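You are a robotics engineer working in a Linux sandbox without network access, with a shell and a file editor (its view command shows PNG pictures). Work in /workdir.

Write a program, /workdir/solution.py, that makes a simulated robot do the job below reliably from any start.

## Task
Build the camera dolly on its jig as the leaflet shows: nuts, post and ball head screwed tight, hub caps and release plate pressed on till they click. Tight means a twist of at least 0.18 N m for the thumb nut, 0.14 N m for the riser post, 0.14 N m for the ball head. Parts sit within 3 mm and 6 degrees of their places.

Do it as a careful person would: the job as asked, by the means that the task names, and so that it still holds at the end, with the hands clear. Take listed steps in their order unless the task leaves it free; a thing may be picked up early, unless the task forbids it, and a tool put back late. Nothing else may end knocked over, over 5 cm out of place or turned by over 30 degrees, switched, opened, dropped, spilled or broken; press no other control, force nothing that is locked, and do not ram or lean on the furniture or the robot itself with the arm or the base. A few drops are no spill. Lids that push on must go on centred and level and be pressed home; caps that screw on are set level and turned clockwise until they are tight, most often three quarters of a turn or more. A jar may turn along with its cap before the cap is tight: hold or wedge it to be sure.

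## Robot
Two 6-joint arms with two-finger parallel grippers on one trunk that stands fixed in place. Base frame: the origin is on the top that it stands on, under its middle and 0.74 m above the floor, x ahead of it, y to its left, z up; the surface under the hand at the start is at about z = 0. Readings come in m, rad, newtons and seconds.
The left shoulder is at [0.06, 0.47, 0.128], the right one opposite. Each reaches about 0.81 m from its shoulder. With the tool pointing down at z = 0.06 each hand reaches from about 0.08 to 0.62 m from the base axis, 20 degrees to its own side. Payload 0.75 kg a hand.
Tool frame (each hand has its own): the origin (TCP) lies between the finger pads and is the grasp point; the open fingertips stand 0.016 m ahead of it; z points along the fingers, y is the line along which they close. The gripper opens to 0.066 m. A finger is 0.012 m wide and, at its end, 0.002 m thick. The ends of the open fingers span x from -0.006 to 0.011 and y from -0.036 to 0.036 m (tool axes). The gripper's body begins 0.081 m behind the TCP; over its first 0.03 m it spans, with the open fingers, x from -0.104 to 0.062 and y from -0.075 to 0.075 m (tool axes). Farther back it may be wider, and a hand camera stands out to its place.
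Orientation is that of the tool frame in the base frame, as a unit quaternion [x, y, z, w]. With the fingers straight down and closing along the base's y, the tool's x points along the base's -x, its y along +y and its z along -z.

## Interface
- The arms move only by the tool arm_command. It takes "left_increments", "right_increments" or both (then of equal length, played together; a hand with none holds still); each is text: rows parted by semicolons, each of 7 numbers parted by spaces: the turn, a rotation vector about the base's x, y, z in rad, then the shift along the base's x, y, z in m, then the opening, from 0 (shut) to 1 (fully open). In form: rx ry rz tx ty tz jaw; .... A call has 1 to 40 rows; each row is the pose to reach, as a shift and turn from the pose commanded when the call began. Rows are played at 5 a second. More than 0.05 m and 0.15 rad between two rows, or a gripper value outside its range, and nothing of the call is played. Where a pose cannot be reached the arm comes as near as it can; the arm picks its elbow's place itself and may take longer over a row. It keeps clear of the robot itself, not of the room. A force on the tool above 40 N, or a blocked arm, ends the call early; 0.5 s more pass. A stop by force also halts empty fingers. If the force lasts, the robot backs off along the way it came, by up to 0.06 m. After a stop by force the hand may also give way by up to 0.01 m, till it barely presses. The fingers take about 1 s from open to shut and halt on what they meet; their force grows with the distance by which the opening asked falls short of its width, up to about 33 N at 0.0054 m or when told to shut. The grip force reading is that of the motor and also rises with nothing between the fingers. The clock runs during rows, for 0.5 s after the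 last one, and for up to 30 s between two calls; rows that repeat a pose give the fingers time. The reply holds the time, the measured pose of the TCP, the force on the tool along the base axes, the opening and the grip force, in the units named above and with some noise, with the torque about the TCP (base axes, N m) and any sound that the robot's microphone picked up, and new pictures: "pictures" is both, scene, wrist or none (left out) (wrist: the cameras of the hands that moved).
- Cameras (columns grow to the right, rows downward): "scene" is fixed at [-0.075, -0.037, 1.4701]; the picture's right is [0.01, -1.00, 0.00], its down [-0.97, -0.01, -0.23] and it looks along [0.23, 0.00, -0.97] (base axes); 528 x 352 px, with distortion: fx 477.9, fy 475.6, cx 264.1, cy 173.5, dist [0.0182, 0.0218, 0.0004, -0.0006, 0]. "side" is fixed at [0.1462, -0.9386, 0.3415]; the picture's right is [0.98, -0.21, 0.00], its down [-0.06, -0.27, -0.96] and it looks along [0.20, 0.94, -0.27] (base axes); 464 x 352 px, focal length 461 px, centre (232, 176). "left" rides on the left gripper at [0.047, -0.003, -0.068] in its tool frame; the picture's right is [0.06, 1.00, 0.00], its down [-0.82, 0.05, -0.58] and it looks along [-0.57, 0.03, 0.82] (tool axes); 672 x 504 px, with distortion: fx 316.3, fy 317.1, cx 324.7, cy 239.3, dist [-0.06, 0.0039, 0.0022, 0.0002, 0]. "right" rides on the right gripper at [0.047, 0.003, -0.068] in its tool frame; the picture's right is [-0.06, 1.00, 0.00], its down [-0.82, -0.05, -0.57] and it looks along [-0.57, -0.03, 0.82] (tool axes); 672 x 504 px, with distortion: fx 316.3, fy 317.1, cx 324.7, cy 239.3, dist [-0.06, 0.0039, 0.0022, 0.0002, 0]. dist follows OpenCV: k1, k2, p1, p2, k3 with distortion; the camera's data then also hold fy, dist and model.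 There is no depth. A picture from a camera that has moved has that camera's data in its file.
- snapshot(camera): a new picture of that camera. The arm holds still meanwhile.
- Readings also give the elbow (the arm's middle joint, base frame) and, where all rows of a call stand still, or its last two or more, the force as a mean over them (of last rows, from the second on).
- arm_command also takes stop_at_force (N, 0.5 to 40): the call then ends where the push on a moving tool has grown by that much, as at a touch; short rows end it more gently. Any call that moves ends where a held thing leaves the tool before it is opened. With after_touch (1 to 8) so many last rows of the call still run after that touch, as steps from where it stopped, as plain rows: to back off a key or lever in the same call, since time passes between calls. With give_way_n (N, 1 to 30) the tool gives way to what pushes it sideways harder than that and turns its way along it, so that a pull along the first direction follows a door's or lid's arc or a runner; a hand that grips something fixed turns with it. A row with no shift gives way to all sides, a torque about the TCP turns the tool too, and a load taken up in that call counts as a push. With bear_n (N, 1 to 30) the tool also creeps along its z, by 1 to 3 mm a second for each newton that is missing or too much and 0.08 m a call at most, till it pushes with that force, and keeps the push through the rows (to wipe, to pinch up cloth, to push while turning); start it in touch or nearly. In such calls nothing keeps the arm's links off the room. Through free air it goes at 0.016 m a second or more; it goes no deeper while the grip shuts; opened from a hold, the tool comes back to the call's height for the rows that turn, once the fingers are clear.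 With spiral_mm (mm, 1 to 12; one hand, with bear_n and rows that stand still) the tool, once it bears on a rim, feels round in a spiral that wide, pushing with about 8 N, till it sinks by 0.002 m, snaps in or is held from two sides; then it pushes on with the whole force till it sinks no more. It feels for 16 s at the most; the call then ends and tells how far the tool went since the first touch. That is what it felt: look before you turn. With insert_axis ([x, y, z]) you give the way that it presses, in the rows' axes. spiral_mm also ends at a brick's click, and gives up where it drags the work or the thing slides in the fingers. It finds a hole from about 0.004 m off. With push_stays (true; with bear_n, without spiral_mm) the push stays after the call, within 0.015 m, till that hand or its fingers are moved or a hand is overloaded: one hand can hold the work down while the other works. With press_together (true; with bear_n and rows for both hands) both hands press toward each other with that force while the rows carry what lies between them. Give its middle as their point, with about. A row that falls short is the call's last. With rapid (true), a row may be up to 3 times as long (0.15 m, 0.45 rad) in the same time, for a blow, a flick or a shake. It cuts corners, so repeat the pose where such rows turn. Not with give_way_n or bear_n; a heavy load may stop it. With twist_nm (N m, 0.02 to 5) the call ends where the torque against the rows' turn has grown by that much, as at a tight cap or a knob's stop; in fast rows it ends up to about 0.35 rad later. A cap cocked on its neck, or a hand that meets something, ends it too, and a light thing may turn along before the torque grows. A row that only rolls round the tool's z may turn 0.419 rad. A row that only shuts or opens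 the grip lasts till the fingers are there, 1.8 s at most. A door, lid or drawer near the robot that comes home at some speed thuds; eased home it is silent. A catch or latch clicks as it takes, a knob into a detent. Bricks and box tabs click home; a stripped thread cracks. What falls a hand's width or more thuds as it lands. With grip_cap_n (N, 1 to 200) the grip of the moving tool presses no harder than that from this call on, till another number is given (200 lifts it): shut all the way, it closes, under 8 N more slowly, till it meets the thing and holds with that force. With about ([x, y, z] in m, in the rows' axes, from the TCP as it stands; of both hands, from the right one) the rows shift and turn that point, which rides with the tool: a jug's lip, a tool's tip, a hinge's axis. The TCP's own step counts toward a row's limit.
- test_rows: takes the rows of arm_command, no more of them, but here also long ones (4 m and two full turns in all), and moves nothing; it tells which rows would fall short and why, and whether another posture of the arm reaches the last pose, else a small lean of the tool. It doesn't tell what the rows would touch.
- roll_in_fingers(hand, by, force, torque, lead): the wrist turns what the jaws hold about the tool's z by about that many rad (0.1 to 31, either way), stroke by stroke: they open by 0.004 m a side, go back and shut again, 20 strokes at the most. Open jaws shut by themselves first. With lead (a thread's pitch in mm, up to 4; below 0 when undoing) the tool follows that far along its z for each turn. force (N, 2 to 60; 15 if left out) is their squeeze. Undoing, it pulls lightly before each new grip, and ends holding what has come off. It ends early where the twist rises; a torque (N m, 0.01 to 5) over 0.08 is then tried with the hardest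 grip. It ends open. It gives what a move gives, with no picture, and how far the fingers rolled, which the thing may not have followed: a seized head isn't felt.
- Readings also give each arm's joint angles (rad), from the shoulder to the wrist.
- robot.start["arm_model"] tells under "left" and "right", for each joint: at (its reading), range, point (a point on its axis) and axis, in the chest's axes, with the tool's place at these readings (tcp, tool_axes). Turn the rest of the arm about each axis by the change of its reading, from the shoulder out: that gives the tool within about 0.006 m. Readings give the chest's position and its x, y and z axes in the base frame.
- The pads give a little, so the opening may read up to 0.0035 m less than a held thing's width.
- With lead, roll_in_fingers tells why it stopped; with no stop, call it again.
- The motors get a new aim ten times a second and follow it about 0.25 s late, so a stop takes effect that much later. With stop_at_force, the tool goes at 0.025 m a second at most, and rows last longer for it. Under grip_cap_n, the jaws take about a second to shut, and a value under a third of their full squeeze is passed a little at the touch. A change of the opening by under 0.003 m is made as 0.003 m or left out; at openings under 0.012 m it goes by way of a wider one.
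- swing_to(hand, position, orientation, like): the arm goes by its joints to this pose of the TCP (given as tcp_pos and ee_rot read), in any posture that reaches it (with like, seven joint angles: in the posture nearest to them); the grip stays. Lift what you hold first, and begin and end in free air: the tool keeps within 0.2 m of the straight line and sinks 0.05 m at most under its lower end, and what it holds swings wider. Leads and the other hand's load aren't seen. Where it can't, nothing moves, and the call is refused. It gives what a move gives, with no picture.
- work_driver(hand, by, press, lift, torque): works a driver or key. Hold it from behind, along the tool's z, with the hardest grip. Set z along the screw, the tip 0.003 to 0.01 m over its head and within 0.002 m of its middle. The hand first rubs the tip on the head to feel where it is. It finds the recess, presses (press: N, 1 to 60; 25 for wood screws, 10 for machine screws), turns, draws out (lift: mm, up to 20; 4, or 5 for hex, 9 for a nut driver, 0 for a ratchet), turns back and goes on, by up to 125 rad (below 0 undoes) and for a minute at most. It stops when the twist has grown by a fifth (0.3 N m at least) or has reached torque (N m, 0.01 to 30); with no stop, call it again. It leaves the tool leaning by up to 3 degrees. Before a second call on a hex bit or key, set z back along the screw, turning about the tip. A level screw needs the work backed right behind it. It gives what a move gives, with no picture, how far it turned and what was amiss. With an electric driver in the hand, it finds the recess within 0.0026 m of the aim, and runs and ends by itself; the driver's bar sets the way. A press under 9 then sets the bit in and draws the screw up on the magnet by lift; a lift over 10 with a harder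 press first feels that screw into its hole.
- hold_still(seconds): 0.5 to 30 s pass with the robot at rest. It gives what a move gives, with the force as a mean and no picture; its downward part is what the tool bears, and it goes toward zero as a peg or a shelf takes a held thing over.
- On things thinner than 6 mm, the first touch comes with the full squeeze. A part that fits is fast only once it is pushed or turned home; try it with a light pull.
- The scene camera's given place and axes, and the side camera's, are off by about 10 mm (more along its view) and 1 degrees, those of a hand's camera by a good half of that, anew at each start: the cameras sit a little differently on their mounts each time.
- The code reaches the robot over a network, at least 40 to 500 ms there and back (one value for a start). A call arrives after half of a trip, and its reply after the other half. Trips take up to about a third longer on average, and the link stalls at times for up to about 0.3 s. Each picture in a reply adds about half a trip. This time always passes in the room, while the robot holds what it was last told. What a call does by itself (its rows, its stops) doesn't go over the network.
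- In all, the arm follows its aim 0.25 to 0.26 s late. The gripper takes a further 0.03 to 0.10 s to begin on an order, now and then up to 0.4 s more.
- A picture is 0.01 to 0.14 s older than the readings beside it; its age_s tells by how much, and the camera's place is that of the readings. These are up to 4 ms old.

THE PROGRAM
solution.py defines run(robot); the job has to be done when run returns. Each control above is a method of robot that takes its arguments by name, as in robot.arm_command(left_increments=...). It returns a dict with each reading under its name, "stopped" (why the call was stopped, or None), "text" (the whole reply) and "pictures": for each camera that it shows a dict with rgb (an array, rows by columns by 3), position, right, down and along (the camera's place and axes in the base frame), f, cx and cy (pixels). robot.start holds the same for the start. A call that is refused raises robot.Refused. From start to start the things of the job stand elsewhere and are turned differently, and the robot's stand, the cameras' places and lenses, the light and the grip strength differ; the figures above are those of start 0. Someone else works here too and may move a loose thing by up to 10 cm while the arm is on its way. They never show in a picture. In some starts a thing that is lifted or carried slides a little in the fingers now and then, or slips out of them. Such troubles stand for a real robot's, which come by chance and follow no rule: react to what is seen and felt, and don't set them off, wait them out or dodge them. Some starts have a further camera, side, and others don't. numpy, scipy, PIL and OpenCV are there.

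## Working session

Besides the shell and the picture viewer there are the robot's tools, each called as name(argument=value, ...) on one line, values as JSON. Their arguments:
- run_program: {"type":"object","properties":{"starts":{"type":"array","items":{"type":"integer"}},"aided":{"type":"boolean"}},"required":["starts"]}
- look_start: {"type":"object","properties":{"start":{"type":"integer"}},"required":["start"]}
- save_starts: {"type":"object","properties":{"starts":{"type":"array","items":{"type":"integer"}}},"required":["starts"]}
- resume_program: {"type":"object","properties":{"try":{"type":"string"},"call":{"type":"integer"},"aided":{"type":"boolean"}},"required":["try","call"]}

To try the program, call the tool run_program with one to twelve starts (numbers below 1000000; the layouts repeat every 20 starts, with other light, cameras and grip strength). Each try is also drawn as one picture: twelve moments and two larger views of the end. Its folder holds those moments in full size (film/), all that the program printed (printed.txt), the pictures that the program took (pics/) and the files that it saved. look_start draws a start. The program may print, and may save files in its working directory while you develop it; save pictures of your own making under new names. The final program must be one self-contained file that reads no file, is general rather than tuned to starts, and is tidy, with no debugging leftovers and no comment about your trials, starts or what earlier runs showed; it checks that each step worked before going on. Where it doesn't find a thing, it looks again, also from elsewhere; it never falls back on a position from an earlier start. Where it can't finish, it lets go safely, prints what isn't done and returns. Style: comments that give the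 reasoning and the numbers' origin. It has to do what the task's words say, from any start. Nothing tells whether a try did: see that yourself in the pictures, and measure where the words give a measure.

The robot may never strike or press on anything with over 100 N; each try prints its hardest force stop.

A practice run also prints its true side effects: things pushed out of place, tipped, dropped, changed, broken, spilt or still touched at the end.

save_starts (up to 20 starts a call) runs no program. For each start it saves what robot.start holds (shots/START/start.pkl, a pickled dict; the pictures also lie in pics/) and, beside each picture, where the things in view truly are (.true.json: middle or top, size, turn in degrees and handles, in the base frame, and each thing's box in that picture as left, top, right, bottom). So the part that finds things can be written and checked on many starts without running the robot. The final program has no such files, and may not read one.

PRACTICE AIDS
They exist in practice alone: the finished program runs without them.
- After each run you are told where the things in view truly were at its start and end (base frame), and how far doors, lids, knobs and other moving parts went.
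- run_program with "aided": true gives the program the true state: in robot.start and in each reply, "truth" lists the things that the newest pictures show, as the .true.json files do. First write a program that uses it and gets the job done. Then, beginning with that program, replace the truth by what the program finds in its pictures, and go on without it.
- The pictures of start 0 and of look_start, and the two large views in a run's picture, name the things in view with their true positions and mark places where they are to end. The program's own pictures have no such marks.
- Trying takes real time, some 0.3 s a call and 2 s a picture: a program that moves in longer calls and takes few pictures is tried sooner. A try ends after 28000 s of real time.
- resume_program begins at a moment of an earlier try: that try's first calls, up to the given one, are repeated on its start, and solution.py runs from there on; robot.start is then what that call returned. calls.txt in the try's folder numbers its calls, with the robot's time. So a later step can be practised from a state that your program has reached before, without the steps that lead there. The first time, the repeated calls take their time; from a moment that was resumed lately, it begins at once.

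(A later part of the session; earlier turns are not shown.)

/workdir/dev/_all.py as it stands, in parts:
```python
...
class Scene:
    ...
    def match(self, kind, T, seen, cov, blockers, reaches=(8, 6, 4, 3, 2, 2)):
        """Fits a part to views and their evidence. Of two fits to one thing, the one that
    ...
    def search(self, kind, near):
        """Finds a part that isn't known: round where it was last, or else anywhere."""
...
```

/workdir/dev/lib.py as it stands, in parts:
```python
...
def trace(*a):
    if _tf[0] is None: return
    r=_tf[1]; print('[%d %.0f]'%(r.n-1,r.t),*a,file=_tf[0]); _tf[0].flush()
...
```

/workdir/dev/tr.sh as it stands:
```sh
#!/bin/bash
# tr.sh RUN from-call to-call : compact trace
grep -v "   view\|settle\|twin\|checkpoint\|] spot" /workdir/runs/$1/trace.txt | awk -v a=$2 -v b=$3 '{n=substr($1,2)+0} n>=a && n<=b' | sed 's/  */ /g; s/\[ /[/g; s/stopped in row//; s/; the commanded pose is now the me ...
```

```bash
cd /workdir/dev; ./tr.sh 023_start59 584 720 170
```

```text
[584 1316] plan ball head 1 13.0 right pick 4.6 slack 5.0 tilt 43 [71.71 -270.64 31.02] [-42.0 -115.0 11.0]
[587 1332] track ball head 0.78 0.78 [0.03 -0.47 0.23 -0.01 17.11 2.8] tilt 84.4
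[590 1338] grabbed w 32.9 of 34.2 [0.03 -0.72 1.28 -1.25 -1.96 -6.28] [0.9 0.8 -0.6]
[592 1346] track ball head 0.75 0.75 [0.59 -0.01 -0.16 1.45 -20.49 17.37] tilt 1.1
[592 1346] track ball head 0.75 0.75 [0.84 -0.11 -0.23 -1.22 -25.17 17.43] tilt 1.4
[592 1346] grip [0.46 0.24 0.79 10.72 20.13 -14.27]
[595 1352] down [0.83 -0.63 0.07 0.68 -0.61 -1.68] [-1.9 1.0 5.4]
[598 1357] track ball head 0.76 0.8 [1.24 -0.01 0.04 1.32 -1.0 14.23] tilt 0.1
[598 1357] plan ball head 0 1.9 right pick 0.0 slack 5.0 tilt 0 [-40.79 -115.05 39.29] None
[599 1365] track ball head 0.8 0.8 [-0.23 0.11 0.01 -2.44 2.49 -5.73] tilt 0.1
[603 1372] grabbed w 47.3 of 46.7 [-0.97 -0.33 -1.18 -3.04 2.01 3.36] [0.3 2.8 0.2]
[605 1380] track ball head 0.73 0.73 [-0.85 0.25 0.59 5.44 10.4 -1.78] tilt 4.7
[605 1380] track ball head 0.73 0.73 [-0.73 0.29 0.78 5.35 9.6 -2.11] tilt 4.8
[605 1380] grip [-1.12 0.04 -1.78 4.86 -10.48 2.74]
[605 1380] deck first 0.81 others []
[605 1380] deck 0.81 81 [0.1 -0.05 0.01 -0.01 0.05 -9.98]
[605 1380] track riser post 0.59 0.59 [-0.74 0.21 -0.0 0.01 0.04 -1.97] tilt 0.0
[607 1384] pushed to 3.5 [-0.91 0.9 8.84] 3.3 [3.4 6.1 16.9]
[608 1388] stirred to 3.5 [-0.13 -0.34 7.47] 3.3 [-0.8 -2.0 -0.4]
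[609 1392] stirred to 3.0 [-0.15 -0.15 7.39] 3.6 [6.2 10.9 9.6]
[612 1396] track ball head 0.73 0.73 [0.5 0.28 -0.55 6.35 -13.42 -5.55] tilt 5.1
[612 1396] track ball head 0.73 0.73 [0.24 0.13 -0.72 3.18 -10.05 -4.65] tilt 4.8
[612 1396] grip [-1.47 0.18 -1.19 11.73 2.94 7.62]
[612 1396] deck first 0.74 others []
[612 1396] deck 0.74 86 [-0.17 -0.02 0.01 0.02 0.01 -2.05]
[612 1396] track riser post 0.32 0.32 [-0.25 0.49 0.0 0.0 0.02 -0.21] tilt 0.0
[613 1398] pushed to 3.5 [0.35 -0.78 6.99] 3.9 [-4.9 -9.8 0.2]
[615 1404] stirred to 2.5 [-0.71 -0.49 7.58] 3.8 [2.9 5.9 8.3]
[616 1408] stirred to 3.1 [-0.85 -0.4 7.6] 3.8 [6.4 12.3 8.3]
[618 1411] track ball head 0.75 0.75 [0.3 0.84 -0.28 15.04 -7.4 -4.71] tilt 6.0
[618 1411] track ball head 0.75 0.75 [0.24 0.82 -0.35 14.87 -7.14 -4.87] tilt 5.9
[618 1411] grip [-1.64 0.26 -0.83 26.96 9.89 12.36]
[618 1411] deck first 0.74 others []
[618 1411] deck 0.74 83 [-0.43 -0.15 0.01 0.02 -0.04 -7.67]
[618 1411] track riser post 0.32 0.32 [-0.05 0.23 -0.0 0.01 0.02 0.38] tilt 0.0
[620 1414] pushed to 3.5 [1.01 -1.51 6.86] 4.7 [4.5 7.8 15.3]
[621 1418] stirred to 2.4 [0.62 -1.46 7.17] 5.0 [-3.9 -9.2 -4.3]
[622 1422] stirred to 2.7 [0.09 -1.03 7.97] 5.2 [8.3 15.3 9.0]
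[624 1425] TROUBLE the ball head does not go on
[626 1433] track ball head 0.78 0.78 [0.87 0.67 -0.16 13.38 -16.1 -0.28] tilt 1.8
[626 1433] track ball head 0.79 0.79 [0.88 0.79 -0.36 14.81 -15.37 0.11] tilt 1.7
[626 1433] grip [-1.48 0.24 -0.66 28.66 -10.97 12.93]
[629 1438] down [0.66 -0.09 0.76 -1.4 -1.9 -0.88] [-0.4 -1.2 10.2]
[632 1444] track ball head 0.8 0.8 [0.91 -0.03 0.05 0.29 1.08 0.57] tilt 0.1
[635 1456] deck first 0.59 others []
[635 1456] deck 0.59 540 [-0.46 -0.6 0.04 0.98 -0.23 -2.93]
[635 1456] track riser post 0.77 0.77 [0.03 0.29 0.04 0.03 -0.07 -3.25] tilt 0.1
[635 1456] plan ball head 0 -1.0 right pick 0.0 slack 5.0 tilt 0 [0.94 -105.03 39.3] None
[637 1463] track ball head 0.8 0.8 [-0.0 -0.01 -0.01 -0.86 -0.06 -1.72] tilt 0.1
[640 1469] grabbed w 47.3 of 46.7 [-0.33 1.17 -0.25 -0.39 0.78 -2.36] [0.4 1.1 0.5]
[642 1477] track ball head 0.74 0.74 [-0.53 0.52 0.72 13.25 7.7 2.88] tilt 5.0
[642 1477] track ball head 0.74 0.74 [-0.31 0.85 1.01 18.99 5.75 1.84] tilt 5.3
[642 1477] grip [0.58 0.24 -0.95 12.88 -8.6 -1.88]
[642 1477] deck first 0.72 others []
[642 1477] deck 0.72 73 [-0.89 -0.23 0.01 0.01 0.01 3.45]
[642 1477] track riser post 0.51 0.51 [-0.63 0.43 0.0 0.0 0.0 0.35] tilt 0.1
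[644 1480] pushed to 3.5 [-0.35 -0.02 6.74] 3.5 [-2.9 -7.7 2.2]
[645 1484] stirred to 2.2 [-1.15 -0.08 7.82] 3.6 [1.8 1.9 7.4]
[646 1488] stirred to 3.3 [-2.06 -0.2 8.16] 3.4 [3.1 4.4 3.2]
[649 1492] track ball head 0.74 0.74 [0.47 0.95 -0.35 15.55 -8.45 -1.64] tilt 6.1
[649 1492] track ball head 0.74 0.74 [0.3 1.3 -0.51 23.41 -6.78 -4.62] tilt 6.4
[649 1492] grip [0.51 0.24 -0.5 28.86 -1.01 -0.19]
[649 1492] deck first 0.72 others []
[649 1492] deck 0.72 76 [-1.01 -0.21 0.01 0.02 -0.04 -6.87]
[649 1492] track riser post 0.44 0.44 [-0.5 0.49 0.0 -0.01 -0.02 -0.29] tilt 0.1
[650 1495] pushed to 3.5 [-0.95 -0.04 7.64] 4.2 [0.7 0.2 12.1]
[652 1500] stirred to 3.1 [-1.15 -0.18 7.75] 4.4 [3.6 7.2 7.5]
[653 1504] stirred to 3.3 [-1.35 -0.59 7.68] 4.5 [6.7 11.8 8.3]
[655 1507] track ball head 0.73 0.73 [0.22 0.56 0.11 10.09 -4.22 -7.56] tilt 6.3
[655 1507] track ball head 0.73 0.73 [0.24 0.65 0.13 12.08 -4.53 -8.39] tilt 6.4
[655 1507] grip [0.43 0.27 -0.55 38.91 3.16 7.45]
[655 1507] deck first 0.77 others []
[655 1507] deck 0.77 72 [-1.09 -0.1 0.01 0.01 -0.02 -11.91]
[655 1507] track riser post 0.57 0.57 [-0.88 0.06 -0.0 0.02 0.02 -0.93] tilt 0.1
[657 1510] pushed to 3.5 [0.09 -1.71 7.92] 5.0 [3.4 9.7 15.1]
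[658 1514] stirred to 3.4 [-0.37 -1.15 8.23] 4.8 [6.4 12.2 9.8]
[659 1519] stirred to 3.5 [-0.39 -0.84 8.32] 4.7 [5.7 11.9 8.0]
[661 1521] TROUBLE the ball head does not go on
[663 1529] track ball head 0.79 0.79 [0.89 -0.19 -0.42 -9.89 -11.77 -14.56] tilt 3.1
[663 1529] track ball head 0.78 0.78 [0.93 -0.15 -0.76 -10.79 -12.0 -15.1] tilt 3.1
[663 1529] grip [-0.02 0.42 -0.08 54.21 1.94 22.03]
[666 1535] down [0.29 0.52 0.42 0.88 -2.25 9.25] [0.2 -1.5 5.8]
[669 1540] track ball head 0.8 0.81 [0.55 0.73 0.04 0.42 0.72 8.07] tilt 0.0
[672 1551] deck first 0.57 others []
[672 1551] deck 0.57 528 [-0.39 0.03 0.0 -0.43 0.28 -8.1]
[672 1551] track riser post 0.77 0.77 [-0.0 -0.26 0.03 0.09 -0.13 -3.33] tilt 0.0
[672 1551] plan ball head 0 -1.0 right pick 0.0 slack 5.0 tilt 0 [0.57 -104.29 39.29] None
[674 1558] track ball head 0.81 0.8 [-0.04 -0.02 0.01 -0.69 0.34 1.86] tilt 0.1
[677 1564] grabbed w 47.3 of 46.7 [0.54 0.33 -0.15 1.95 0.27 -5.52] [0.3 1.4 0.3]
[679 1572] track ball head 0.75 0.75 [-0.35 0.06 0.33 3.89 6.04 1.84] tilt 5.2
[679 1572] track ball head 0.75 0.75 [-0.18 0.18 0.54 5.97 4.48 1.47] tilt 5.4
[679 1572] grip [0.65 0.15 -0.48 3.52 -6.41 -1.18]
[679 1572] deck first 0.75 others []
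[679 1572] deck 0.75 79 [-0.87 -0.06 0.01 0.04 -0.01 1.62]
[679 1572] track riser post 0.34 0.34 [-0.1 0.09 -0.0 0.01 0.01 -0.39] tilt 0.0
[681 1576] pushed to 3.5 [-0.55 0.46 7.14] 3.1 [-0.3 -0.3 6.9]
[682 1580] stirred to 2.6 [-1.18 0.55 7.7] 3.1 [0.7 1.8 3.2]
[683 1584] stirred to 3.2 [-0.85 -0.26 8.28] 3.7 [5.4 10.5 8.9]
[686 1588] track ball head 0.74 0.74 [0.47 0.96 -0.16 16.86 -6.79 -4.68] tilt 5.7
[686 1588] track ball head 0.74 0.74 [0.17 1.46 -0.43 27.73 -3.42 -8.64] tilt 6.2
[686 1588] grip [0.69 0.2 -0.23 20.64 -0.45 3.67]
[686 1588] deck first 0.79 others []
[686 1588] deck 0.79 72 [-0.46 -0.02 0.01 0.03 -0.0 -1.82]
[686 1588] track riser post 0.34 0.34 [-0.15 0.62 0.0 0.0 0.01 -0.16] tilt 0.0
[687 1590] pushed to 3.5 [0.74 -0.34 8.81] 4.6 [1.9 4.0 10.5]
[689 1596] stirred to 3.5 [-1.23 -0.19 7.97] 4.2 [1.7 1.4 3.7]
[690 1600] stirred to 3.5 [-1.47 0.11 8.01] 4.2 [5.4 8.7 9.7]
[692 1603] track ball head 0.75 0.75 [0.67 0.65 -0.23 11.26 -16.16 -13.09] tilt 6.4
[692 1603] track ball head 0.76 0.76 [0.3 1.36 -0.47 26.36 -11.59 -17.02] tilt 7.0
[692 1603] grip [0.31 0.23 0.09 32.52 15.87 15.99]
[692 1603] deck first 0.73 others []
[692 1603] deck 0.73 75 [-0.97 -0.1 0.01 0.04 -0.05 -7.73]
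[692 1603] track riser post 0.34 0.34 [-0.49 0.58 0.0 -0.01 0.0 0.48] tilt 0.0
[694 1606] pushed to 3.5 [0.07 -1.43 7.96] 4.9 [3.3 5.3 6.9]
[695 1610] stirred to 3.5 [-0.1 -1.17 7.96] 5.2 [6.3 10.8 11.8]
[696 1614] stirred to 3.5 [-0.73 -0.94 8.41] 5.2 [5.8 13.8 11.0]
[698 1617] TROUBLE the ball head does not go on
[700 1625] track ball head 0.78 0.78 [1.49 0.79 -0.62 8.83 -24.75 0.83] tilt 2.8
[700 1625] track ball head 0.78 0.78 [1.53 0.87 -0.85 9.53 -24.63 0.58] tilt 2.7
[700 1625] grip [0.13 0.41 0.74 43.46 -8.04 15.69]
[703 1630] down [0.5 -0.19 0.55 5.44 -1.45 -0.85] [0.8 2.5 9.0]
[706 1636] track ball head 0.8 0.81 [0.47 -0.02 0.02 0.15 1.86 3.98] tilt 0.1
[709 1648] deck first 0.65 others []
[709 1648] deck 0.65 374 [-0.78 -0.51 -0.02 0.48 -0.09 -3.83]
[709 1648] track riser post 0.76 0.76 [0.35 0.26 0.04 -0.06 -0.07 -4.83] tilt 0.0
[709 1648] plan ball head 0 -1.0 right pick 0.0 slack 5.0 tilt 0 [0.52 -105.02 39.27] None
[711 1656] track ball head 0.79 0.8 [-0.05 0.01 0.0 -0.82 -1.27 -6.65] tilt 0.1
[715 1663] grabbed w 47.3 of 46.7 [-0.15 -0.3 -0.08 -6.98 5.85 -1.43] [1.3 1.5 0.1]
[718 1672] track ball head 0.75 0.75 [-0.77 -0.08 0.22 0.45 15.2 4.08] tilt 4.9
[718 1672] track ball head 0.75 0.75 [-0.74 -0.08 0.29 0.2 15.22 4.17] tilt 4.9
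[718 1672] grip [-0.14 0.09 -0.34 -0.38 -15.48 -2.81]
[718 1672] deck first 0.75 others []
[718 1672] deck 0.75 83 [-0.97 -0.1 0.01 0.02 0.01 1.27]
[718 1672] track riser post 0.45 0.45 [-0.13 0.62 0.0 -0.0 0.0 -0.21] tilt 0.0
[719 1674] pushed to 3.5 [1.33 0.48 9.01] 3.5 [2.1 2.6 10.8]
```

```bash
cd /workdir/dev; ./tr.sh 023_start1 555 612 170
```

```text
[555 1105] plan ball head 1 10.9 right pick 3.5 slack 5.0 tilt 48 [57.01 -395.9 29.83] [0.0 105.0 11.0]
[557 1117] track ball head 0.42 0.54 [-0.23 -10.09 -2.45 -202.51 29.5 -30.8] tilt 90.0
[557 1117] plan ball head 1 12.2 right pick 3.6 slack 5.0 tilt 45 [57.7 -405.63 21.67] [-42.0 115.0 11.0]
[558 1126] track ball head 0.46 0.46 [0.52 -0.03 -0.01 1.18 -8.99 9.0] tilt 89.8
[561 1132] grabbed w 47.3 of 46.7 [-1.36 -0.98 1.32 -10.79 1.06 -4.57] [-0.5 -1.8 -0.1]
[565 1153] track ball head 0.36 0.36 [0.52 0.53 -0.69 12.57 -17.02 2.54] tilt 1.2
[565 1153] track ball head 0.37 0.58 [-14.66 -3.93 -8.45 19.07 154.17 50.99] tilt 9.1
[565 1153] track ball head 0.37 0.37 [-1.56 -0.92 2.34 -13.63 24.45 4.29] tilt 1.7
[565 1153] track ball head 0.34 0.34 [1.45 1.39 -0.14 26.22 -30.98 -1.18] tilt 2.3
[565 1153] grip [-9.54 -0.66 0.46 123.0 -94.64 51.43]
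[568 1159] down [-0.1 1.51 -1.86 0.96 2.11 3.06] [0.0 1.7 1.2]
[571 1164] track ball head 0.2 0.56 [15.43 0.05 -0.21 34.42 -26.49 -57.9] tilt 2.5
[571 1164] plan ball head 0 0.6 left pick 0.0 slack 5.0 tilt 2 [-27.35 114.1 39.01] None
[574 1186] track ball head 0.56 0.68 [1.71 0.69 0.24 -33.3 27.59 -5.4] tilt 0.0
[578 1192] grabbed w 43.8 of 43.4 [-0.5 -0.9 0.65 4.48 -2.51 -2.85] [1.4 -0.9 -0.4]
[581 1201] track ball head 0.62 0.62 [-0.92 -0.17 0.6 -2.91 16.06 21.32] tilt 0.8
[581 1201] track ball head 0.63 0.63 [-1.3 -0.42 0.85 -5.75 23.65 25.42] tilt 1.3
[581 1201] grip [0.33 -0.04 0.06 -15.85 3.7 -21.36]
[581 1201] deck first 0.66 others []
[581 1201] deck 0.66 246 [-0.35 -0.76 -0.01 0.1 -0.17 -4.4]
[581 1201] track riser post 0.59 0.59 [0.27 0.3 0.0 0.02 0.01 -0.97] tilt 0.0
[582 1203] pushed to 3.5 [-1.24 0.39 8.83] 0.8 [4.2 -7.3 6.6]
[584 1208] stirred to 3.5 [1.35 -0.83 8.48] 0.6 [2.1 -3.3 -0.9]
[585 1212] stirred to 3.5 [-0.93 0.57 8.65] 0.7 [1.5 -3.2 -2.3]
[587 1214] track ball head 0.65 0.65 [-0.76 -0.85 0.93 -12.52 12.54 6.78] tilt 1.0
[587 1214] track ball head 0.67 0.67 [-0.97 -1.31 1.36 -17.58 14.65 2.33] tilt 1.3
[587 1214] grip [0.43 -0.05 -0.86 -27.48 17.04 -28.21]
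[587 1214] deck first 0.62 others []
[587 1214] deck 0.62 265 [-0.21 -0.79 0.0 0.02 -0.16 0.05]
[587 1214] track riser post 0.62 0.62 [0.06 0.23 -0.0 0.03 0.01 3.78] tilt 0.0
[589 1217] pushed to 3.5 [-2.76 0.75 8.49] 0.7 [1.9 -6.2 15.8]
[590 1221] stirred to 3.5 [-0.13 -0.83 8.4] 0.9 [3.5 -6.6 0.9]
[591 1225] stirred to 3.5 [-0.97 -1.37 8.23] 1.1 [2.9 -4.6 -0.6]
[594 1228] track ball head 0.68 0.68 [-0.57 -0.04 0.61 -0.41 10.67 -13.93] tilt 0.7
[594 1228] track ball head 0.69 0.69 [-0.69 -0.16 0.7 -2.32 12.85 -14.34] tilt 0.8
[594 1228] grip [0.43 -0.14 -1.46 -37.96 18.32 -14.18]
[594 1228] deck first 0.61 others []
[594 1228] deck 0.61 250 [-0.18 -0.66 -0.01 0.07 -0.18 -0.32]
[594 1228] track riser post 0.72 0.72 [-0.13 0.2 -0.0 0.03 0.01 -0.18] tilt 0.0
[595 1231] pushed to 3.5 [-1.53 0.14 8.77] 0.5 [3.1 -8.2 7.7]
[597 1236] stirred to 3.5 [-0.09 0.2 8.96] 0.7 [2.9 -7.2 1.2]
[598 1239] stirred to 3.5 [-0.97 0.75 8.96] 1.0 [3.8 -8.2 2.8]
[599 1240] TROUBLE the ball head does not go on
[601 1249] track ball head 0.74 0.74 [1.99 0.62 -0.6 22.56 -31.54 -6.25] tilt 4.4
[601 1249] track ball head 0.74 0.74 [2.11 0.68 -0.65 24.65 -32.93 -5.82] tilt 4.5
[601 1249] grip [-0.14 -0.59 -0.74 -76.21 11.68 -8.21]
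[604 1254] down [0.15 -1.66 0.67 -1.51 -1.8 -6.7] [0.8 -0.9 9.7]
[607 1258] track ball head 0.77 0.81 [0.36 -1.38 0.06 1.68 0.9 -7.77] tilt 0.1
[609 1264] deck first 0.67 others []
[609 1264] deck 0.67 550 [-0.2 -0.44 -0.03 0.77 -0.06 -17.43]
[609 1264] track riser post 0.73 0.73 [0.21 0.59 0.04 -0.02 -0.16 -3.5] tilt 0.0
[609 1264] plan ball head 0 -2.4 left pick 0.0 slack 5.0 tilt 0 [0.39 103.57 39.31] None
[610 1269] track ball head 0.8 0.8 [-0.11 -0.11 0.02 -0.13 0.37 0.66] tilt 0.1
```

```bash
cd /workdir/dev; ./tr.sh 023_start59 719 735 170; echo; ./tr.sh 023_start59 780 830 170
```

```text
[719 1674] pushed to 3.5 [1.33 0.48 9.01] 3.5 [2.1 2.6 10.8]
[721 1680] stirred to 3.5 [-0.85 -1.5 6.56] 3.1 [5.6 9.5 9.4]
[722 1684] stirred to 2.1 [-0.96 -1.54 6.69] 3.4 [7.4 12.0 7.8]
[724 1687] track ball head 0.76 0.76 [-1.06 -0.54 -0.16 -9.99 24.23 -6.16] tilt 3.8
[724 1687] track ball head 0.76 0.76 [-1.1 -0.59 -0.17 -10.93 24.86 -6.09] tilt 3.7
[724 1687] grip [0.21 -0.0 -0.23 -12.4 -38.37 4.7]
[724 1687] deck first 0.75 others []
[724 1687] deck 0.75 82 [-0.87 -0.24 0.01 0.01 0.01 -5.39]
[724 1687] track riser post 0.53 0.53 [-1.27 -0.25 0.0 -0.0 0.01 -1.81] tilt 0.0
[726 1690] pushed to 3.5 [0.14 -1.98 6.18] 1.8 [-3.2 -8.7 0.9]
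[727 1695] stirred to 1.8 [-0.24 -2.29 6.29] 2.3 [8.5 13.3 10.7]
[729 1700] stroke -1.92 to 2.94 twist 0.03 spun 4.9 False [1.2 1.0 -0.7] w 47.5 out 4.5
[732 1705] above [-1.07 -0.75 1.61]
[734 1710] regrip [0.15 0.45 0.96 6.7 -5.4 7.68] [1.3 3.0 3.4] bend 0.51
[735 1712] w 43.7 [1.02 0.64 2.41] [-2.4 -2.6 -0.4] -0.06

[780 1794] plan release plate 0 3.5 right pick 1.8 slack 5.0 tilt 26 [-148.64 -312.68 18.01] None
[781 1801] track release plate 0.27 0.8 [-7.29 -0.06 -2.12 41.75 97.65 44.14] tilt 20.6
[785 1808] grabbed w 38.9 of 40.0 [0.66 -0.71 0.15 -5.65 -8.49 1.8] [0.3 -0.3 0.1]
[787 1817] track release plate 0.71 0.71 [-0.05 -0.24 0.14 -14.24 -2.51 -14.29] tilt 6.4
[787 1817] track release plate 0.71 0.71 [-0.02 -0.27 0.19 -22.61 -3.47 -13.15] tilt 6.0
[787 1817] grip [-1.1 -0.11 -0.18 -14.98 4.06 13.13]
[787 1817] deck first 0.74 others []
[787 1817] deck 0.74 70 [-0.95 -0.07 0.0 -0.01 0.04 -1.64]
[787 1817] track riser post 0.53 0.53 [0.03 0.06 0.0 -0.0 -0.01 0.56] tilt 0.0
[787 1817] track ball head 0.6 0.6 [-0.08 0.1 0.01 -0.0 -0.31 15.03] tilt 0.0
[789 1821] pushed to 1.5 [2.34 0.14 5.82] 3.6 [-7.1 -13.4 0.0]
[791 1826] deck first 0.77 others []
[791 1826] deck 0.77 89 [-0.94 -0.31 0.0 0.01 0.08 -5.55]
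[791 1826] track riser post 0.0 0.0 [0.0 0.0 0.0 0.0 0.0 0.0] tilt 0.0
[791 1826] track ball head 0.65 0.65 [-0.31 0.23 0.01 0.09 -0.02 13.06] tilt 0.0
[791 1826] track release plate 0.82 0.82 [0.42 -2.51 4.52 -11.96 28.26 -7.72] tilt 1.7
[791 1826] track release plate 0.79 0.79 [0.81 -2.06 1.47 14.48 30.86 -13.44] tilt 2.0
[791 1826] on seat release plate 0.82 [2.55 4.53 1.76]
[794 1838] deck first 0.71 others []
[794 1838] deck 0.71 341 [-0.87 -0.6 -0.0 0.18 -0.0 -3.49]
[794 1838] track riser post 0.68 0.68 [0.04 0.28 0.0 0.03 -0.03 -0.23] tilt 0.0
[794 1838] track ball head 0.58 0.58 [0.26 0.07 0.06 0.31 -0.17 13.06] tilt 0.0
[794 1838] track release plate 0.79 0.79 [0.01 -2.56 4.05 -46.54 -2.56 -15.24] tilt 2.6
[794 1838] track release plate 0.76 0.76 [-0.04 -2.14 -0.32 -24.24 -3.04 -10.57] tilt 1.4
[794 1838] on seat release plate 0.79 [2.56 4.05 2.67]
[794 1838] TROUBLE the release plate is not home
[796 1844] deck first 0.73 others []
[796 1844] deck 0.73 242 [-0.79 -0.63 0.0 0.22 0.02 -1.48]
[796 1844] track riser post 0.7 0.7 [0.49 0.51 0.0 -0.0 0.01 -0.91] tilt 0.0
[796 1844] track ball head 0.59 0.59 [0.02 -0.07 0.02 0.15 -0.06 -8.52] tilt 0.0
[796 1844] plan release plate 0 -2.1 left pick 0.8 slack 5.0 tilt 3 [-0.59 -2.52 144.19] None
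[797 1848] track release plate 0.81 0.81 [0.21 0.07 0.52 -3.62 -34.48 -3.89] tilt 3.5
[800 1854] grabbed w 38.9 of 40.0 [-0.13 0.07 1.84 -5.03 -5.17 5.82] [-0.3 -0.1 0.4]
[802 1857] track release plate 0.72 0.72 [-0.0 0.16 0.6 4.2 20.39 -9.45] tilt 1.0
[802 1857] track release plate 0.71 0.71 [-0.06 0.17 0.74 5.46 21.26 -9.68] tilt 1.0
[802 1857] grip [-0.46 0.03 1.31 -4.82 20.32 9.32]
[802 1857] deck first 0.67 others []
[802 1857] deck 0.67 37 [-0.79 0.16 0.01 -0.01 0.02 11.18]
[802 1857] track riser post 0.4 0.4 [0.44 0.09 0.0 0.0 0.0 -0.88] tilt 0.0
[802 1857] track ball head 0.66 0.66 [0.03 0.57 0.01 0.04 0.17 3.06] tilt 0.0
[804 1861] pushed to 1.5 [0.79 0.05 2.76] 0.1 [5.4 -9.5 2.6]
[806 1865] deck first 0.63 others []
[806 1865] deck 0.63 59 [-0.87 -0.75 -0.0 -0.0 -0.05 -6.14]
[806 1865] track riser post 0.35 0.35 [0.43 0.01 0.0 -0.0 0.0 -0.06] tilt 0.0
[806 1865] track ball head 0.53 0.53 [0.02 0.03 0.04 0.12 0.09 4.09] tilt 0.0
[806 1865] track release plate 0.81 0.81 [-0.01 -0.33 4.02 -6.52 -39.22 -2.88] tilt 2.3
[806 1865] track release plate 0.81 0.81 [-0.03 -0.33 1.21 -7.5 -39.98 -2.76] tilt 2.3
[806 1865] on seat release plate 0.81 [0.33 4.21 2.33]
[808 1870] on plate [0.12 0.27 -0.88 -2.22 -3.46 -1.47] [5.1 -9.7 4.1] False
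[809 1872] press left 12 [0.04 0.28 -0.3 -3.22 -0.15 0.8] [3.9 -7.6 14.6] False w 17.8
[810 1873] press left 19 [-0.1 0.81 -0.48 -4.36 -0.88 1.03] [1.2 -1.8 16.0] False w 17.8
[811 1875] ['heard: snap']
[811 1875] press left 26 [0.11 1.08 -1.22 -6.33 0.5 1.43] [0.7 -0.8 20.4] True w 17.3
```

```bash
cd /workdir; cat src/h_plan.py src/f_kind.py
```

```text
# ---------------------------------------------------------------------------------------------
# Planning: which hand takes a part how, and where it is set down to be taken anew
# ---------------------------------------------------------------------------------------------

# A way to hold a part where it is. turn is the part's symmetry that the grasp is used with, and
# slack is how far each finger stands off before it closes.
Way = collections.namedtuple('Way', 'cost arm grasp turn tool slack')
# What it costs to get a part onto its seat from some hold, and where it is set down next, if so.
Onward = collections.namedtuple('Onward', 'cost place')
SET_DOWN_COST = 4
HOVER = 45 * MM
SPOTS = [np.array([x, y * s, 0]) * MM for s in (1, -1) for x, y in [(-118, 55), (0, 105)] + [
    (x, y) for x in (-110, -42, 0, 55, 105) for y in (115, 185, 275, 340) if x or y > 200]]


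class Seat:
    """A part's place: its pose on its bearer, how far out from there (mm) the two first meet,
    and how far out it still is when it has slid on and has to be screwed or pressed. part is the
    one that is on it, if any, and spun is how far that has been screwed (rad)."""

    def __init__(self, kind, bearer, T, entry, stop=0.0):
        self.kind, self.bearer, self.on_bearer = kind, bearer, T
        self.entry, self.stop = entry * MM, stop * MM
        self.part, self.spun = None, 0.0

    def occupy(self, part):
        """Notes that a part, or none, is on the seat."""
        if self.part:
            self.part.seat = None
        self.part = part
        if part:
            part.seat = self

    @property
    def T(self):
        return self.bearer.T @ self.on_bearer

    def out(self, by):
        return self.T @ pose(p=EZ * by)

    def turn(self, T):
        """The turn with which a part that is about at T would sit squarely."""
        D, middle = inv(self.T) @ T, self.kind.shape.middle
        if not (self.kind.round or self.kind.torque):
            return min(self.kind.turns, key=lambda turn: norm(gap(turn, D)[3:]))
        R = turn_onto(D[:3, 2], EZ * np.sign(D[2, 2])) @ D[:3, :3]
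        return pose(R, middle - R @ middle)

    def offset(self, T):
        """How far a part's pose is off the seat's axis, out along it, and askew."""
        D = inv(self.T) @ T
        if self.kind.reversible and D[2, 2] < 0:
            D = D @ self.kind.turns[-1]
        return norm(D[:2, 3]), D[2, 3], angle(D[:3, 2], EZ)

    def bears(self, part):
        """Whether a part is some of the way on. None can be too far on, however it looks."""
        off, out, askew = self.offset(part.T)
        return off < 3.5 * MM and -8 * MM < out < self.entry - 1.5 * MM and askew < 12 * DEG

    def rests(self, part):
        """Whether a part lies squarely on the seat, if perhaps not down in it."""
        off, out, askew = self.offset(part.T)
        return off < 2 * MM and out < self.entry + 1.5 * MM and askew < 10 * DEG

    def is_home(self, part):
        """The task allows 3 mm and 6 degrees."""
        off, out, askew = self.offset(part.T)
        return self.bears(part) and max(off, out) < 2.5 * MM and askew < 5.5 * DEG


class Planner(Scene):
    def backed(self, arm, tool, by=HOVER, lean=12 * DEG):
        T = shifted(tool, -tool[:3, 2] * by)
        return arm.leaned(T, lean if arm.solve(T) is not None else 12 * DEG)

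    def strain(self, arm, tool, lean):
        """The tool's pose, leaned if need be, and how awkward it is; None if out of reach."""
        leaned = arm.leaned(tool, lean)
        q = arm.solve(leaned, 0.15)
        if q is None or q[2] < arm.crook + 0.22:
            return None
        margins = np.r_[q - arm.limits[:, 0], arm.limits[:, 1] - q, q[4] - 0.2, q[2] - arm.crook]
        return leaned, (20 * angle(leaned[:3, 2], tool[:3, 2]) + 0.1 * abs(q[5])
                        + 8 * np.sum(np.maximum(0.6 - margins, 0) ** 2))

    def elbow_room(self, arm, grasp, tool, things):
        """The slack that leaves the fingers most room on their way in, and that room."""
        poses = [arm.solve(self.backed(arm, tool, by)) for by in (0, 12 * MM, 27 * MM, HOVER)]
        best = (0, 0)
        for slack in (5 * MM, 3.5 * MM, 2 * MM) if all(q is not None for q in poses) else ():
            room = slack
            for q in poses:
                if room > best[1]:
                    room = self.room(arm.body(q, min(grasp.width + 2 * slack, OPEN)), things,
                                     room, 4 * MM)
            best = max(best, (slack, room), key=lambda b: b[1])
            if room == slack:
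                break
        # Nor may the fingers close on something else, such as a cradle's rails.
        shut = self.room(fingers(tool, grasp.width), things, 3 * MM, 4 * MM) if best[1] else 0
        return best[0], min(best[1], shut + 2 * MM) if shut > 0 else 0

    def way(self, arm, grasp, part, poses, limit=np.inf, seat=None):
        """The best way to hold a part with a grasp at any of the (turn, pose) given, or None."""
        options, best, screw = [], None, seat and part.kind.torque
        for turn, T in poses:
            tool = T @ grasp.T
            tilt = np.arccos(np.clip(-tool[2, 2], -1, 1))
            cost = grasp.cost + (tilt / (35 * DEG)) ** 2 + 6 * tool[2, 1] ** 2
            level = abs(tool[2, 1]) < 0.6 or grasp.tip is not None
            if tilt < STEEPEST and level and cost < limit:
                reach = self.strain(arm, tool, (2.5 if screw else 4) * DEG)
                if reach and screw:     # the first stroke must be long enough to catch the thread
                    roll = arm.roll(arm.solve(reach[0]))
                    reach = (reach[0], reach[1] + 0.5 * (roll + 3)) if roll < 0 else None
                if reach:
                    options.append((cost + reach[1], turn, reach[0]))
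        # The grasps for mounting from above are made to pass close over the bearer.
        skimmed = seat.bearer.shape if seat and seat.T[2, 2] > 0.7 else None
        things = [(shape, T) for shape, T in self.obstacles(arm, part, other_arm=False)
                  if shape is not skimmed] if options else []
        for cost, turn, tool in sorted(options, key=lambda option: option[0]):
            if cost < limit:
                slack, room = self.elbow_room(arm, grasp, tool, things)
                cost += (5 - room / MM) ** 2 / 3
                if room > 0.3 * MM and cost < limit:
                    best, limit = Way(cost, arm, grasp, turn, tool, slack), cost
        return best

    def way_at(self, arm, grasp, part, T, limit=np.inf, setting_down=False):
        poses = [(turn, T @ turn) for turn in part.kind.turns]
        if setting_down and grasp.tip is not None:
            poses = [(turn, rested(part.shape, T @ grasp.tip)) for turn, T in poses]
        return self.way(arm, grasp, part, poses, limit)

    def way_on(self, arm, grasp, part, seat):
        poses = [(turn, seat.T @ turn) for turn in part.kind.turns]
        return self.way(arm, grasp, part, poses, seat=seat) if grasp.mounts else None

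    def plan_in_place(self, seat, arms):
        """Like plan, for taking hold anew of the part that is on a seat (and so on its axis)."""
        part = seat.part
        part.T = seat.out(np.clip(seat.offset(part.T)[1], 0, seat.entry)) @ seat.turn(part.T)
        poses = [(turn, part.T @ turn) for turn in part.kind.turns]
        ways = [self.way(arm, grasp, part, poses, seat=seat)
                for arm in arms for grasp in part.kind.grasps if grasp.mounts]
        way = min(filter(None, ways), default=None,
                  key=lambda way: way.cost + 2 * self.failures[way.arm, way.grasp] ** 2)
        return way and (part, way, None)

    def places(self, part, rests):
        """Poses on free spots of the mat in which a part can be set down."""
        things = self.obstacles(self.arms[0], part, other_arm=False)
        places = [rested(part.shape, pose(R, spot - R @ part.shape.middle))
                  for spot in SPOTS if all(norm(spot - p) > 0.04 for p in self.avoided)
                  for up in rests for R in part.kind.lying(up, 8)]
        return [part.kind.levelled(T) for T in places
                if np.all(np.abs(carry(T, part.shape.corners)[:, :2]) < MAT_HALF - 5 * MM)
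                and self.room([(part.shape, T)], things, 12 * MM, 13 * MM) >= 12 * MM]

    def via_set_down(self, part, onward, rests, holds):
        """What each of the holds costs if the part is set down and then goes on as in onward."""
        places = []
        for T in self.places(part, rests):
            cost = np.inf
            for (arm, grasp), rest in sorted(onward.items(), key=lambda item: item[1].cost):
                way = self.way_at(arm, grasp, part, T, cost - rest.cost)
                cost = way.cost + rest.cost if way else cost
            # The middle of the mat is where a part that falls is least likely to be lost.
            places.append(Onward(cost + SET_DOWN_COST + 2 * norm(T[:2, 3]), T))
        found = {}
        for cost, T in sorted(places, key=lambda place: place.cost):
            for arm, grasp in holds if cost < np.inf else ():
                limit = found[arm, grasp].cost - 0.5 if (arm, grasp) in found else np.inf
                way = self.way_at(arm, grasp, part, T, limit - cost, True)
                if way:
                    found[arm, grasp] = Onward(cost + way.cost, T)
        return found

    def plan(self, seat, parts, arms):
        """The part to take for a seat, the way to take it, and where to set it down, if at all;
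        or None."""
        kind = seat.kind
        holds = list(itertools.product(self.arms, kind.grasps))
        picks, plans = {}, []
        for part in parts:
            part.T = kind.levelled(part.T)
            ways = [self.way_at(*hold, part, part.T) for hold in holds]
            picks[part] = {(way.arm, way.grasp): way for way in ways if way}
        for set_downs in range(3):
            for part in parts:
                ways = [self.way_on(*hold, part, seat) for hold in holds if hold[0] in arms]
                onward = {(way.arm, way.grasp): Onward(way.cost, None) for way in ways if way}
                if set_downs == 2:
                    onward = self.via_set_down(part, onward, kind.rests[:1], holds)
                if set_downs:
                    onward = self.via_set_down(part, onward, kind.rests if set_downs == 2
                                               else kind.rests[:1], picks[part])
                # A way that has failed before counts for less each time. A part beside the jig
                # goes first, before others are mounted over it.
                urge = 3 * (abs(part.middle[1]) < 0.11)
                plans += [(way.cost + onward[hold].cost + 2 * self.failures[hold] ** 2 - urge,
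                           set_downs, part, way, onward[hold].place)
                          for hold, way in picks[part].items() if hold in onward]
            best = min(plans, key=lambda plan: plan[0], default=None)
            if best and best[0] < (9, 30, np.inf)[set_downs]:
                trace('plan', kind.name, best[1], '%.1f' % best[0], best[3].arm.name, 'pick %.1f slack %.1f tilt %.0f' % (best[3].cost, best[3].slack * 1e3, angle(best[3].tool[:3, 2], -EZ) / DEG), best[2].middle * 1e3, None if best[4] is None else best[4][:3, 3] * 1e3)
                return best[2:]
        return None


# ---------------------------------------------------------------------------------------------
# The kinds of part: how they can lie and how they can be held
# ---------------------------------------------------------------------------------------------

STEEPEST = 58 * DEG     # tilted further, the hand meets the bench before the fingers meet a part


class Grasp:
    """The tool's pose T on a part: the pads' point pad (mm, tool frame) comes to at (mm, part
    frame), the fingers close along y and are pitched about it (degrees) from straight behind.
    Some grasps can mount the part. With some it is set down tipped, to fall flat by itself."""

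    def __init__(self, at, y, pitch, width, pad=(3, 0, 11), cost=0.0, mounts=False, behind=EZ,
                 tip=None):
        R = axes(rot(y * pitch * DEG) @ -behind, y)
        self.T = pose(R, (at - R @ pad) * MM)
        self.width, self.cost, self.mounts, self.tip = width * MM, cost, mounts, tip


class Kind:
    """turns map the shape onto itself, and twins nearly do. rests are the directions in the
    part that point up where it can be set down; others are those in which it may be found.
    A screwed part has a torque to reach and a thread's lead. gloss is the share of a polished
    part that, upright, may mirror the ground rather than show its own tint."""

    def __init__(self, name, shape, tint, turns, grasps, rests, others=(), twins=(), torque=0,
                 lead=0, gloss=0):
        self.name, self.shape, self.tint, self.gloss = name, shape, tint, gloss
        self.torque, self.lead = torque, lead * MM
        self.round, self.reversible = len(turns) > 4, turns[-1][2, 2] < 0
        self.turns, self.twins = (np.array([pose(R, shape.middle - R @ shape.middle) for R in Rs])
                                  for Rs in (turns, twins))
        self.grasps = [g for g in grasps if all(
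            clearance(shape, np.eye(4), *finger, MM) > 0
            for finger in fingers(g.T, g.width + 3 * MM))]
        self.rests = [unit(up) for up in rests]
        self.ups = self.rests + [unit(up) for up in others]

    def lying(self, up, count):
        """Orientations with that direction up, all round the compass."""
        R = turn_onto(up, EZ) if up[2] > -0.999 else rot(EY * np.pi)
        same = sum(norm(turn[:3, :3] @ up - up) < 1e-3 for turn in self.turns)
        return [rot(EZ * 2 * np.pi * k / count) @ R for k in range(max(count // same, 1))]

    def levelled(self, T):
        """A round part's pose, spun so that its y axis is level."""
        if not self.round or abs(T[2, 2]) > 0.999:
            return T
        return pose(axes(T[:3, 2], np.cross(EZ, T[:3, 2])), T[:3, 3])


def leaning(degrees, towards=EX):
    return EZ * np.cos(degrees * DEG) + towards * np.sin(degrees * DEG)


SPINS = [rot(EZ * k * 15 * DEG) for k in range(24)]
HALF_TURNS = [rot(axis * np.pi) for axis in (0 * EZ, EZ, EY, EX)]
PITCHES = range(-180, 180, 15)
ON_AXIS = (0, 0, 10)    # what is to be screwed is held on the axis that the wrist rolls about

# An axle that lies on its side is rolled past its tipping point (36 degrees) and let go.
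AXLES = Kind('axle', AXLE, silver, HALF_TURNS,
             [Grasp((x, 0, 10.5), EY, pitch, 22, cost=abs(x) / 40, mounts=not x and abs(pitch) < 20)
              for x in (0, 14, -14, 27, -27) for pitch in (0, 15, -15, 35, -35)]
             + [Grasp((x, 5, 8), EZ, 0, 16, cost=abs(x) / 40, behind=EY,
                      tip=pose(rot(EX * 44 * DEG))) for x in (0, 20, -20)]
             + [Grasp((x, 0, 8), EY, 0, 8, pad=(3, 0, 13), cost=2) for x in (46, -46)],
             [EZ], [EY])
NUTS = Kind('thumb nut', NUT, red, SPINS,
            [Grasp((0, 0, 10.5), EY, 0, 28, ON_AXIS, mounts=True)]
            + [Grasp((0, 0, 9.5 if abs(pitch) <= 90 else 6.3), EY, pitch, 28, (3, 0, 12))
               for pitch in PITCHES],
            [EZ, EX, -EX], [leaning(a) for a in (25, 50, 130, 155, 180)], HALF_TURNS[2:3],
            torque=0.18, lead=1)
# Wheels and caps go on with the hand leaning outward and its camera over the pin.
WHEELS = Kind('wheel', WHEEL, orange, SPINS + [R @ HALF_TURNS[2] for R in SPINS],
              [Grasp((0, 0, 11), EY, pitch, 52, (3, 0, 8), mounts=-80 < pitch < -40)
               for pitch in range(-90, 90, 15)], [EZ, EX, -EX])
CAPS = Kind('hub cap', CAP, black, SPINS,
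            [Grasp((0, 0, 8), EY, pitch, 16.3, (3.5, 0, 13.8), mounts=-80 < pitch < -40)
             for pitch in PITCHES], [EZ, EX, -EX], [-EZ], HALF_TURNS[2:3])
POSTS = Kind('riser post', POST, silver, SPINS,
             [Grasp((0, 0, 25), EY, 0, 24.8, ON_AXIS, mounts=True)]
             + [Grasp((0, 0, 21), EY, pitch, 24.8, (3, 0, 10)) for pitch in PITCHES],
             [EZ, EX, -EX], [], HALF_TURNS[2:3], torque=0.14, lead=1.6, gloss=0.6)
# The ball head lies on its base's rim and its clamp's edge, 78 degrees from upright.
HEADS = Kind('ball head', HEAD, black, HALF_TURNS[:2],
             [Grasp((0, 0, 50), y, 0, width, ON_AXIS, mounts=True)
              for y, width in ((EY, 43.4), (EX, 46.7))]
             + [Grasp((0, 0, 50), y, pitch, width, (3, 0, 9), cost=1.5)
                for y, width in ((EY, 43.4), (EX, 46.7)) for pitch in PITCHES]
             + [Grasp((0, 0, 20), R[:, 0], pitch * s, 34.2, (3, 0, 10))
                for R in SPINS[:12] for pitch in (42, 50, 65, 80, 130) for s in (1, -1)],
             [EZ] + [leaning(78, way) for way in (EX, EY, -EX, -EY)],
             [-EZ, leaning(68, unit(EX + EY)), leaning(68, unit(EX - EY))], SPINS[1:12],
             torque=0.14, lead=1.6)
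# The plate goes on held by its ends, where the clamp's stops are lower than its rails.
PLATES = Kind('release plate', PLATE, blue, HALF_TURNS[:2],
              [Grasp((0, 0, 7), EX, 0, 40, (3, 0, 12.6), mounts=True)]
              + [Grasp((0, 0, 7), y, pitch, width, (3, 0, 14))
                 for y, width in ((EY, 34), (EX, 40)) for pitch in PITCHES],
              [EZ, EX, EY, -EX, -EY], [leaning(a, way) for a in (22, 162) for way in (EX, EY)],
              [rot(EZ * 90 * DEG), *HALF_TURNS[2:]])
DECKS = Kind('deck', DECK, lambda rgb: np.maximum(black(rgb), silver(rgb)), HALF_TURNS[:1], [], [])
COUNTS = {AXLES: 2, NUTS: 2, WHEELS: 4, CAPS: 4, POSTS: 1, HEADS: 1, PLATES: 1}


class Part:
    """seat is the seat that it is on, if any; it is mounted once it is known to be fast there."""

    def __init__(self, kind, T):
        self.kind, self.shape, self.T = kind, kind.shape, T
        self.seat, self.mounted = None, False

    @property
    def middle(self):
        return carry(self.T, self.shape.middle)
```

```bash
cd /workdir/dev; ls -d ../runs/*/ | sed 's/.*runs.//; s/_.*//' | uniq -c | tr '\n' ' '; echo; ls ../runs/*/trace.txt | sed 's/.*runs.//; s/_.*//' | uniq -c | tr '\n' ' '; echo
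cat > z1.py <<'E'
import re,glob,sys
for kind in ('ball head','release plate','riser post'):
  print(kind)
  for f in sorted(glob.glob('/workdir/runs/*/trace.txt')):
    if f.split('/')[3][:3]<'016': continue
    cur=None; out=[]; arm=''
    for l in open(f):
        m=re.match(r'\[\d+ \d+\] plan (\w+ ?[a-z]*) (\d) \S+ (\w+)',l)
        if m: cur=m.group(1).strip(); arm=m.group(3)[0]
        if cur==kind:
            m=re.search(r'(pushed|stirred) to (\S+) \[\s*(\S+)\s+(\S+)\s+(\S+)\s*\] (\S+)',l)
            if m:
                if m.group(1)=='pushed' and float(m.group(2))>0.5: out.append(' %s%.1f:'%(arm,float(m.group(6))))
                out.append('%.0f,'%float(m.group(5)))
            if 'TROUBLE' in l: out.append(' T')
    if out: print('  ',f.split('/')[3].replace('_start','/'),''.join(out)[:170])
E
python3 z1.py
```

```text
      1 003       3 004       1 005       1 006       1 007       1 008       1 009       1 010       1 011       8 012       1 013       1 014       3 015      12 016       6 017       6 018      12 019      12 020      12 021      12 022      12 023 
      8 012       1 013       1 014       3 015      12 016       6 017       6 018      12 019      12 020      12 021      12 023 
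ball head
   016/1  T T T
   016/17  T T T T T T
   016/22  T
   016/7  T T T T T T
   019/1  l0.3:5, T T T T T T T T
   019/11  l0.2:6,
   019/15  l0.6:8,6,
   019/17  r0.3:6,
   019/22  r0.1:6,
   019/3  r0.1:6,
   020/14  r2.4:8,7,6,
   020/15  l0.3:8,6, l0.4:5,
   020/18  r0.1:6, r0.2:6,
   020/3  T r0.3:6, r0.2:6,
   020/5  r0.3:6, r0.3:6,
   020/7  l0.3:5, l0.3:5,
   021/20  l0.0:6, l0.2:6,
   021/21  l0.4:8,6, l0.1:5,
   021/22  r0.2:5, r0.2:5,
   021/24  T r0.3:6, r0.4:6,
   021/26  r2.5:6, r2.5:6,
   021/28  r0.3:6, r0.2:6,
   021/29  l0.4:8,5, l0.3:5,
   021/30  T T T T T T r3.6:8,6,6,
   021/31  l0.2:5, l0.1:6,
   021/32  l0.2:6, l0.5:6,
   021/33  r0.0:6, r0.2:6,
   021/37  r0.2:6, r0.3:6,
   023/1  l0.8:9,8,9, l0.7:8,8,8, l0.5:9,9,9, T l0.1:5, l0.3:5,
   023/17  r0.4:6, r0.4:6,
   023/22  r0.4:9,6, r0.2:5,
   023/29  l0.4:9,5, l0.2:5,
   023/31  l0.2:5, l0.2:6,
   023/37  r0.1:6, r0.1:6,
   023/43  r0.1:6, r0.2:6,
   023/44  r0.2:5, r0.4:5,
   023/48  r0.0:5, r0.1:5,
   023/50  l0.2:5, l0.1:5,
   023/56  l0.5:6,7,7, l0.4:6,6,
   023/59  r3.3:9,7,7, r3.9:7,8,8, r4.7:7,7,8, T r3.5:7,8,8, r4.2:8,8,8, r5.0:8,8,8, T r3.1:7,8,8, r4.6:9,8,8, r4.9:8,8,8, T r3.5:9,7,7, r1.8:6,6,
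release plate
   016/15  T
   019/11 3,
   019/15 3,4,4,3,
   019/17 4,4,4,3,4,4,5,4,5, T3,
   019/22 3,3,3,3,3,3,6,6,4, T5,4,4,5,5,5,6,6,4, T7,6,4,3,3,3,3,
   019/3  T T3,3,
   020/14 3,
   020/15 6,5,5,6,5,5,6,6,6, T7,6,6,7,5,
   020/18 3,
   020/3 2,
   020/5 3,
   020/7 2,
   021/20 4,
   021/21 5,
   021/22 4,
   021/24  T T T T T T5,5,3,
   021/26 3,
   021/28 3,
   021/29 3,
   021/30 5,7,5,5,9,5,5,7,5, T5,
   021/31 2,
   021/32 2,
   021/33 5,
   021/37 4,
   023/1  T T T l0.4:3,
   023/17  T r0.3:4,
   023/22  r0.6:6,
   023/29  l0.3:3,
   023/31  l0.2:2,
   023/37  r0.2:3,
   023/43  r0.2:4,
   023/44  r0.3:3,
   023/48  r0.4:4,
   023/50  r4.6:4, T r0.3:4,
   023/56  l0.4:4,
   023/59  r3.6:6, T l0.1:3,
riser post
   016/1  T T
   016/11  T T T
   016/22  T
   019/1  l0.1:5,
   019/11  l0.1:5,
   019/15  l0.1:6,
   019/17  T r0.2:5,
   019/22  r0.1:5,
   019/3  r0.1:5,
   020/0  T T T T T T T T
   020/1  l0.6:9,9,9, l0.6:8,9,9, l0.7:8,9,9, T l0.8:8,8,8, l0.8:8,8,8, l0.9:8,8,8, T l0.6:8,9,9, l0.4:8,9,9, l0.6:8,9,9, T l1.0:11,11, l0.7:10,10,10, l0.6:8,8,9, T l0.4:8,9,9, l0
   020/10  T T T T T T T T
   020/14  l0.9:9,6, l0.2:5,
   020/15  l0.3:8,5, l0.2:5,
   020/18  T r0.2:6, r0.4:6,
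   020/3  T r0.2:5, r0.2:5,
   020/5  T T r0.5:8,6, r0.3:6,
   020/7  l0.4:6, l0.3:5,
   021/20  l0.5:8,8,5, l0.2:5,
   021/21  l0.2:8,5,
   021/22  r0.2:5, r0.4:6,
   021/24  r0.2:5, r0.2:5,
   021/26  l0.3:5, l0.1:5,
   021/28  r0.2:5, r0.3:5,
   021/29  T T T T T T l0.4:6, l0.2:6,
   021/30  T l0.2:5, l0.2:5,
   021/31  l0.3:6, l0.1:6,
   021/32  l0.2:7,5,
   021/33  r0.2:6, r0.3:6,
   021/37  r0.3:9,6, r0.4:6,
   023/1  l0.1:8,5,
   023/17  r0.2:5, r0.3:5,
   023/22  r0.1:5, r0.1:5,
   023/29  T l0.1:5, l0.1:5,
   023/31  l0.3:5, l0.3:5,
   023/37  r0.3:5, r0.2:5,
   023/43  r0.3:6, r0.3:6,
   023/44  r0.2:7,4,
   023/48  T T r0.3:6, r0.2:5,
   023/50  l0.2:7,5,
   023/56  l0.4:5, l0.3:5,
   023/59  l0.2:5, l0.3:5,
```

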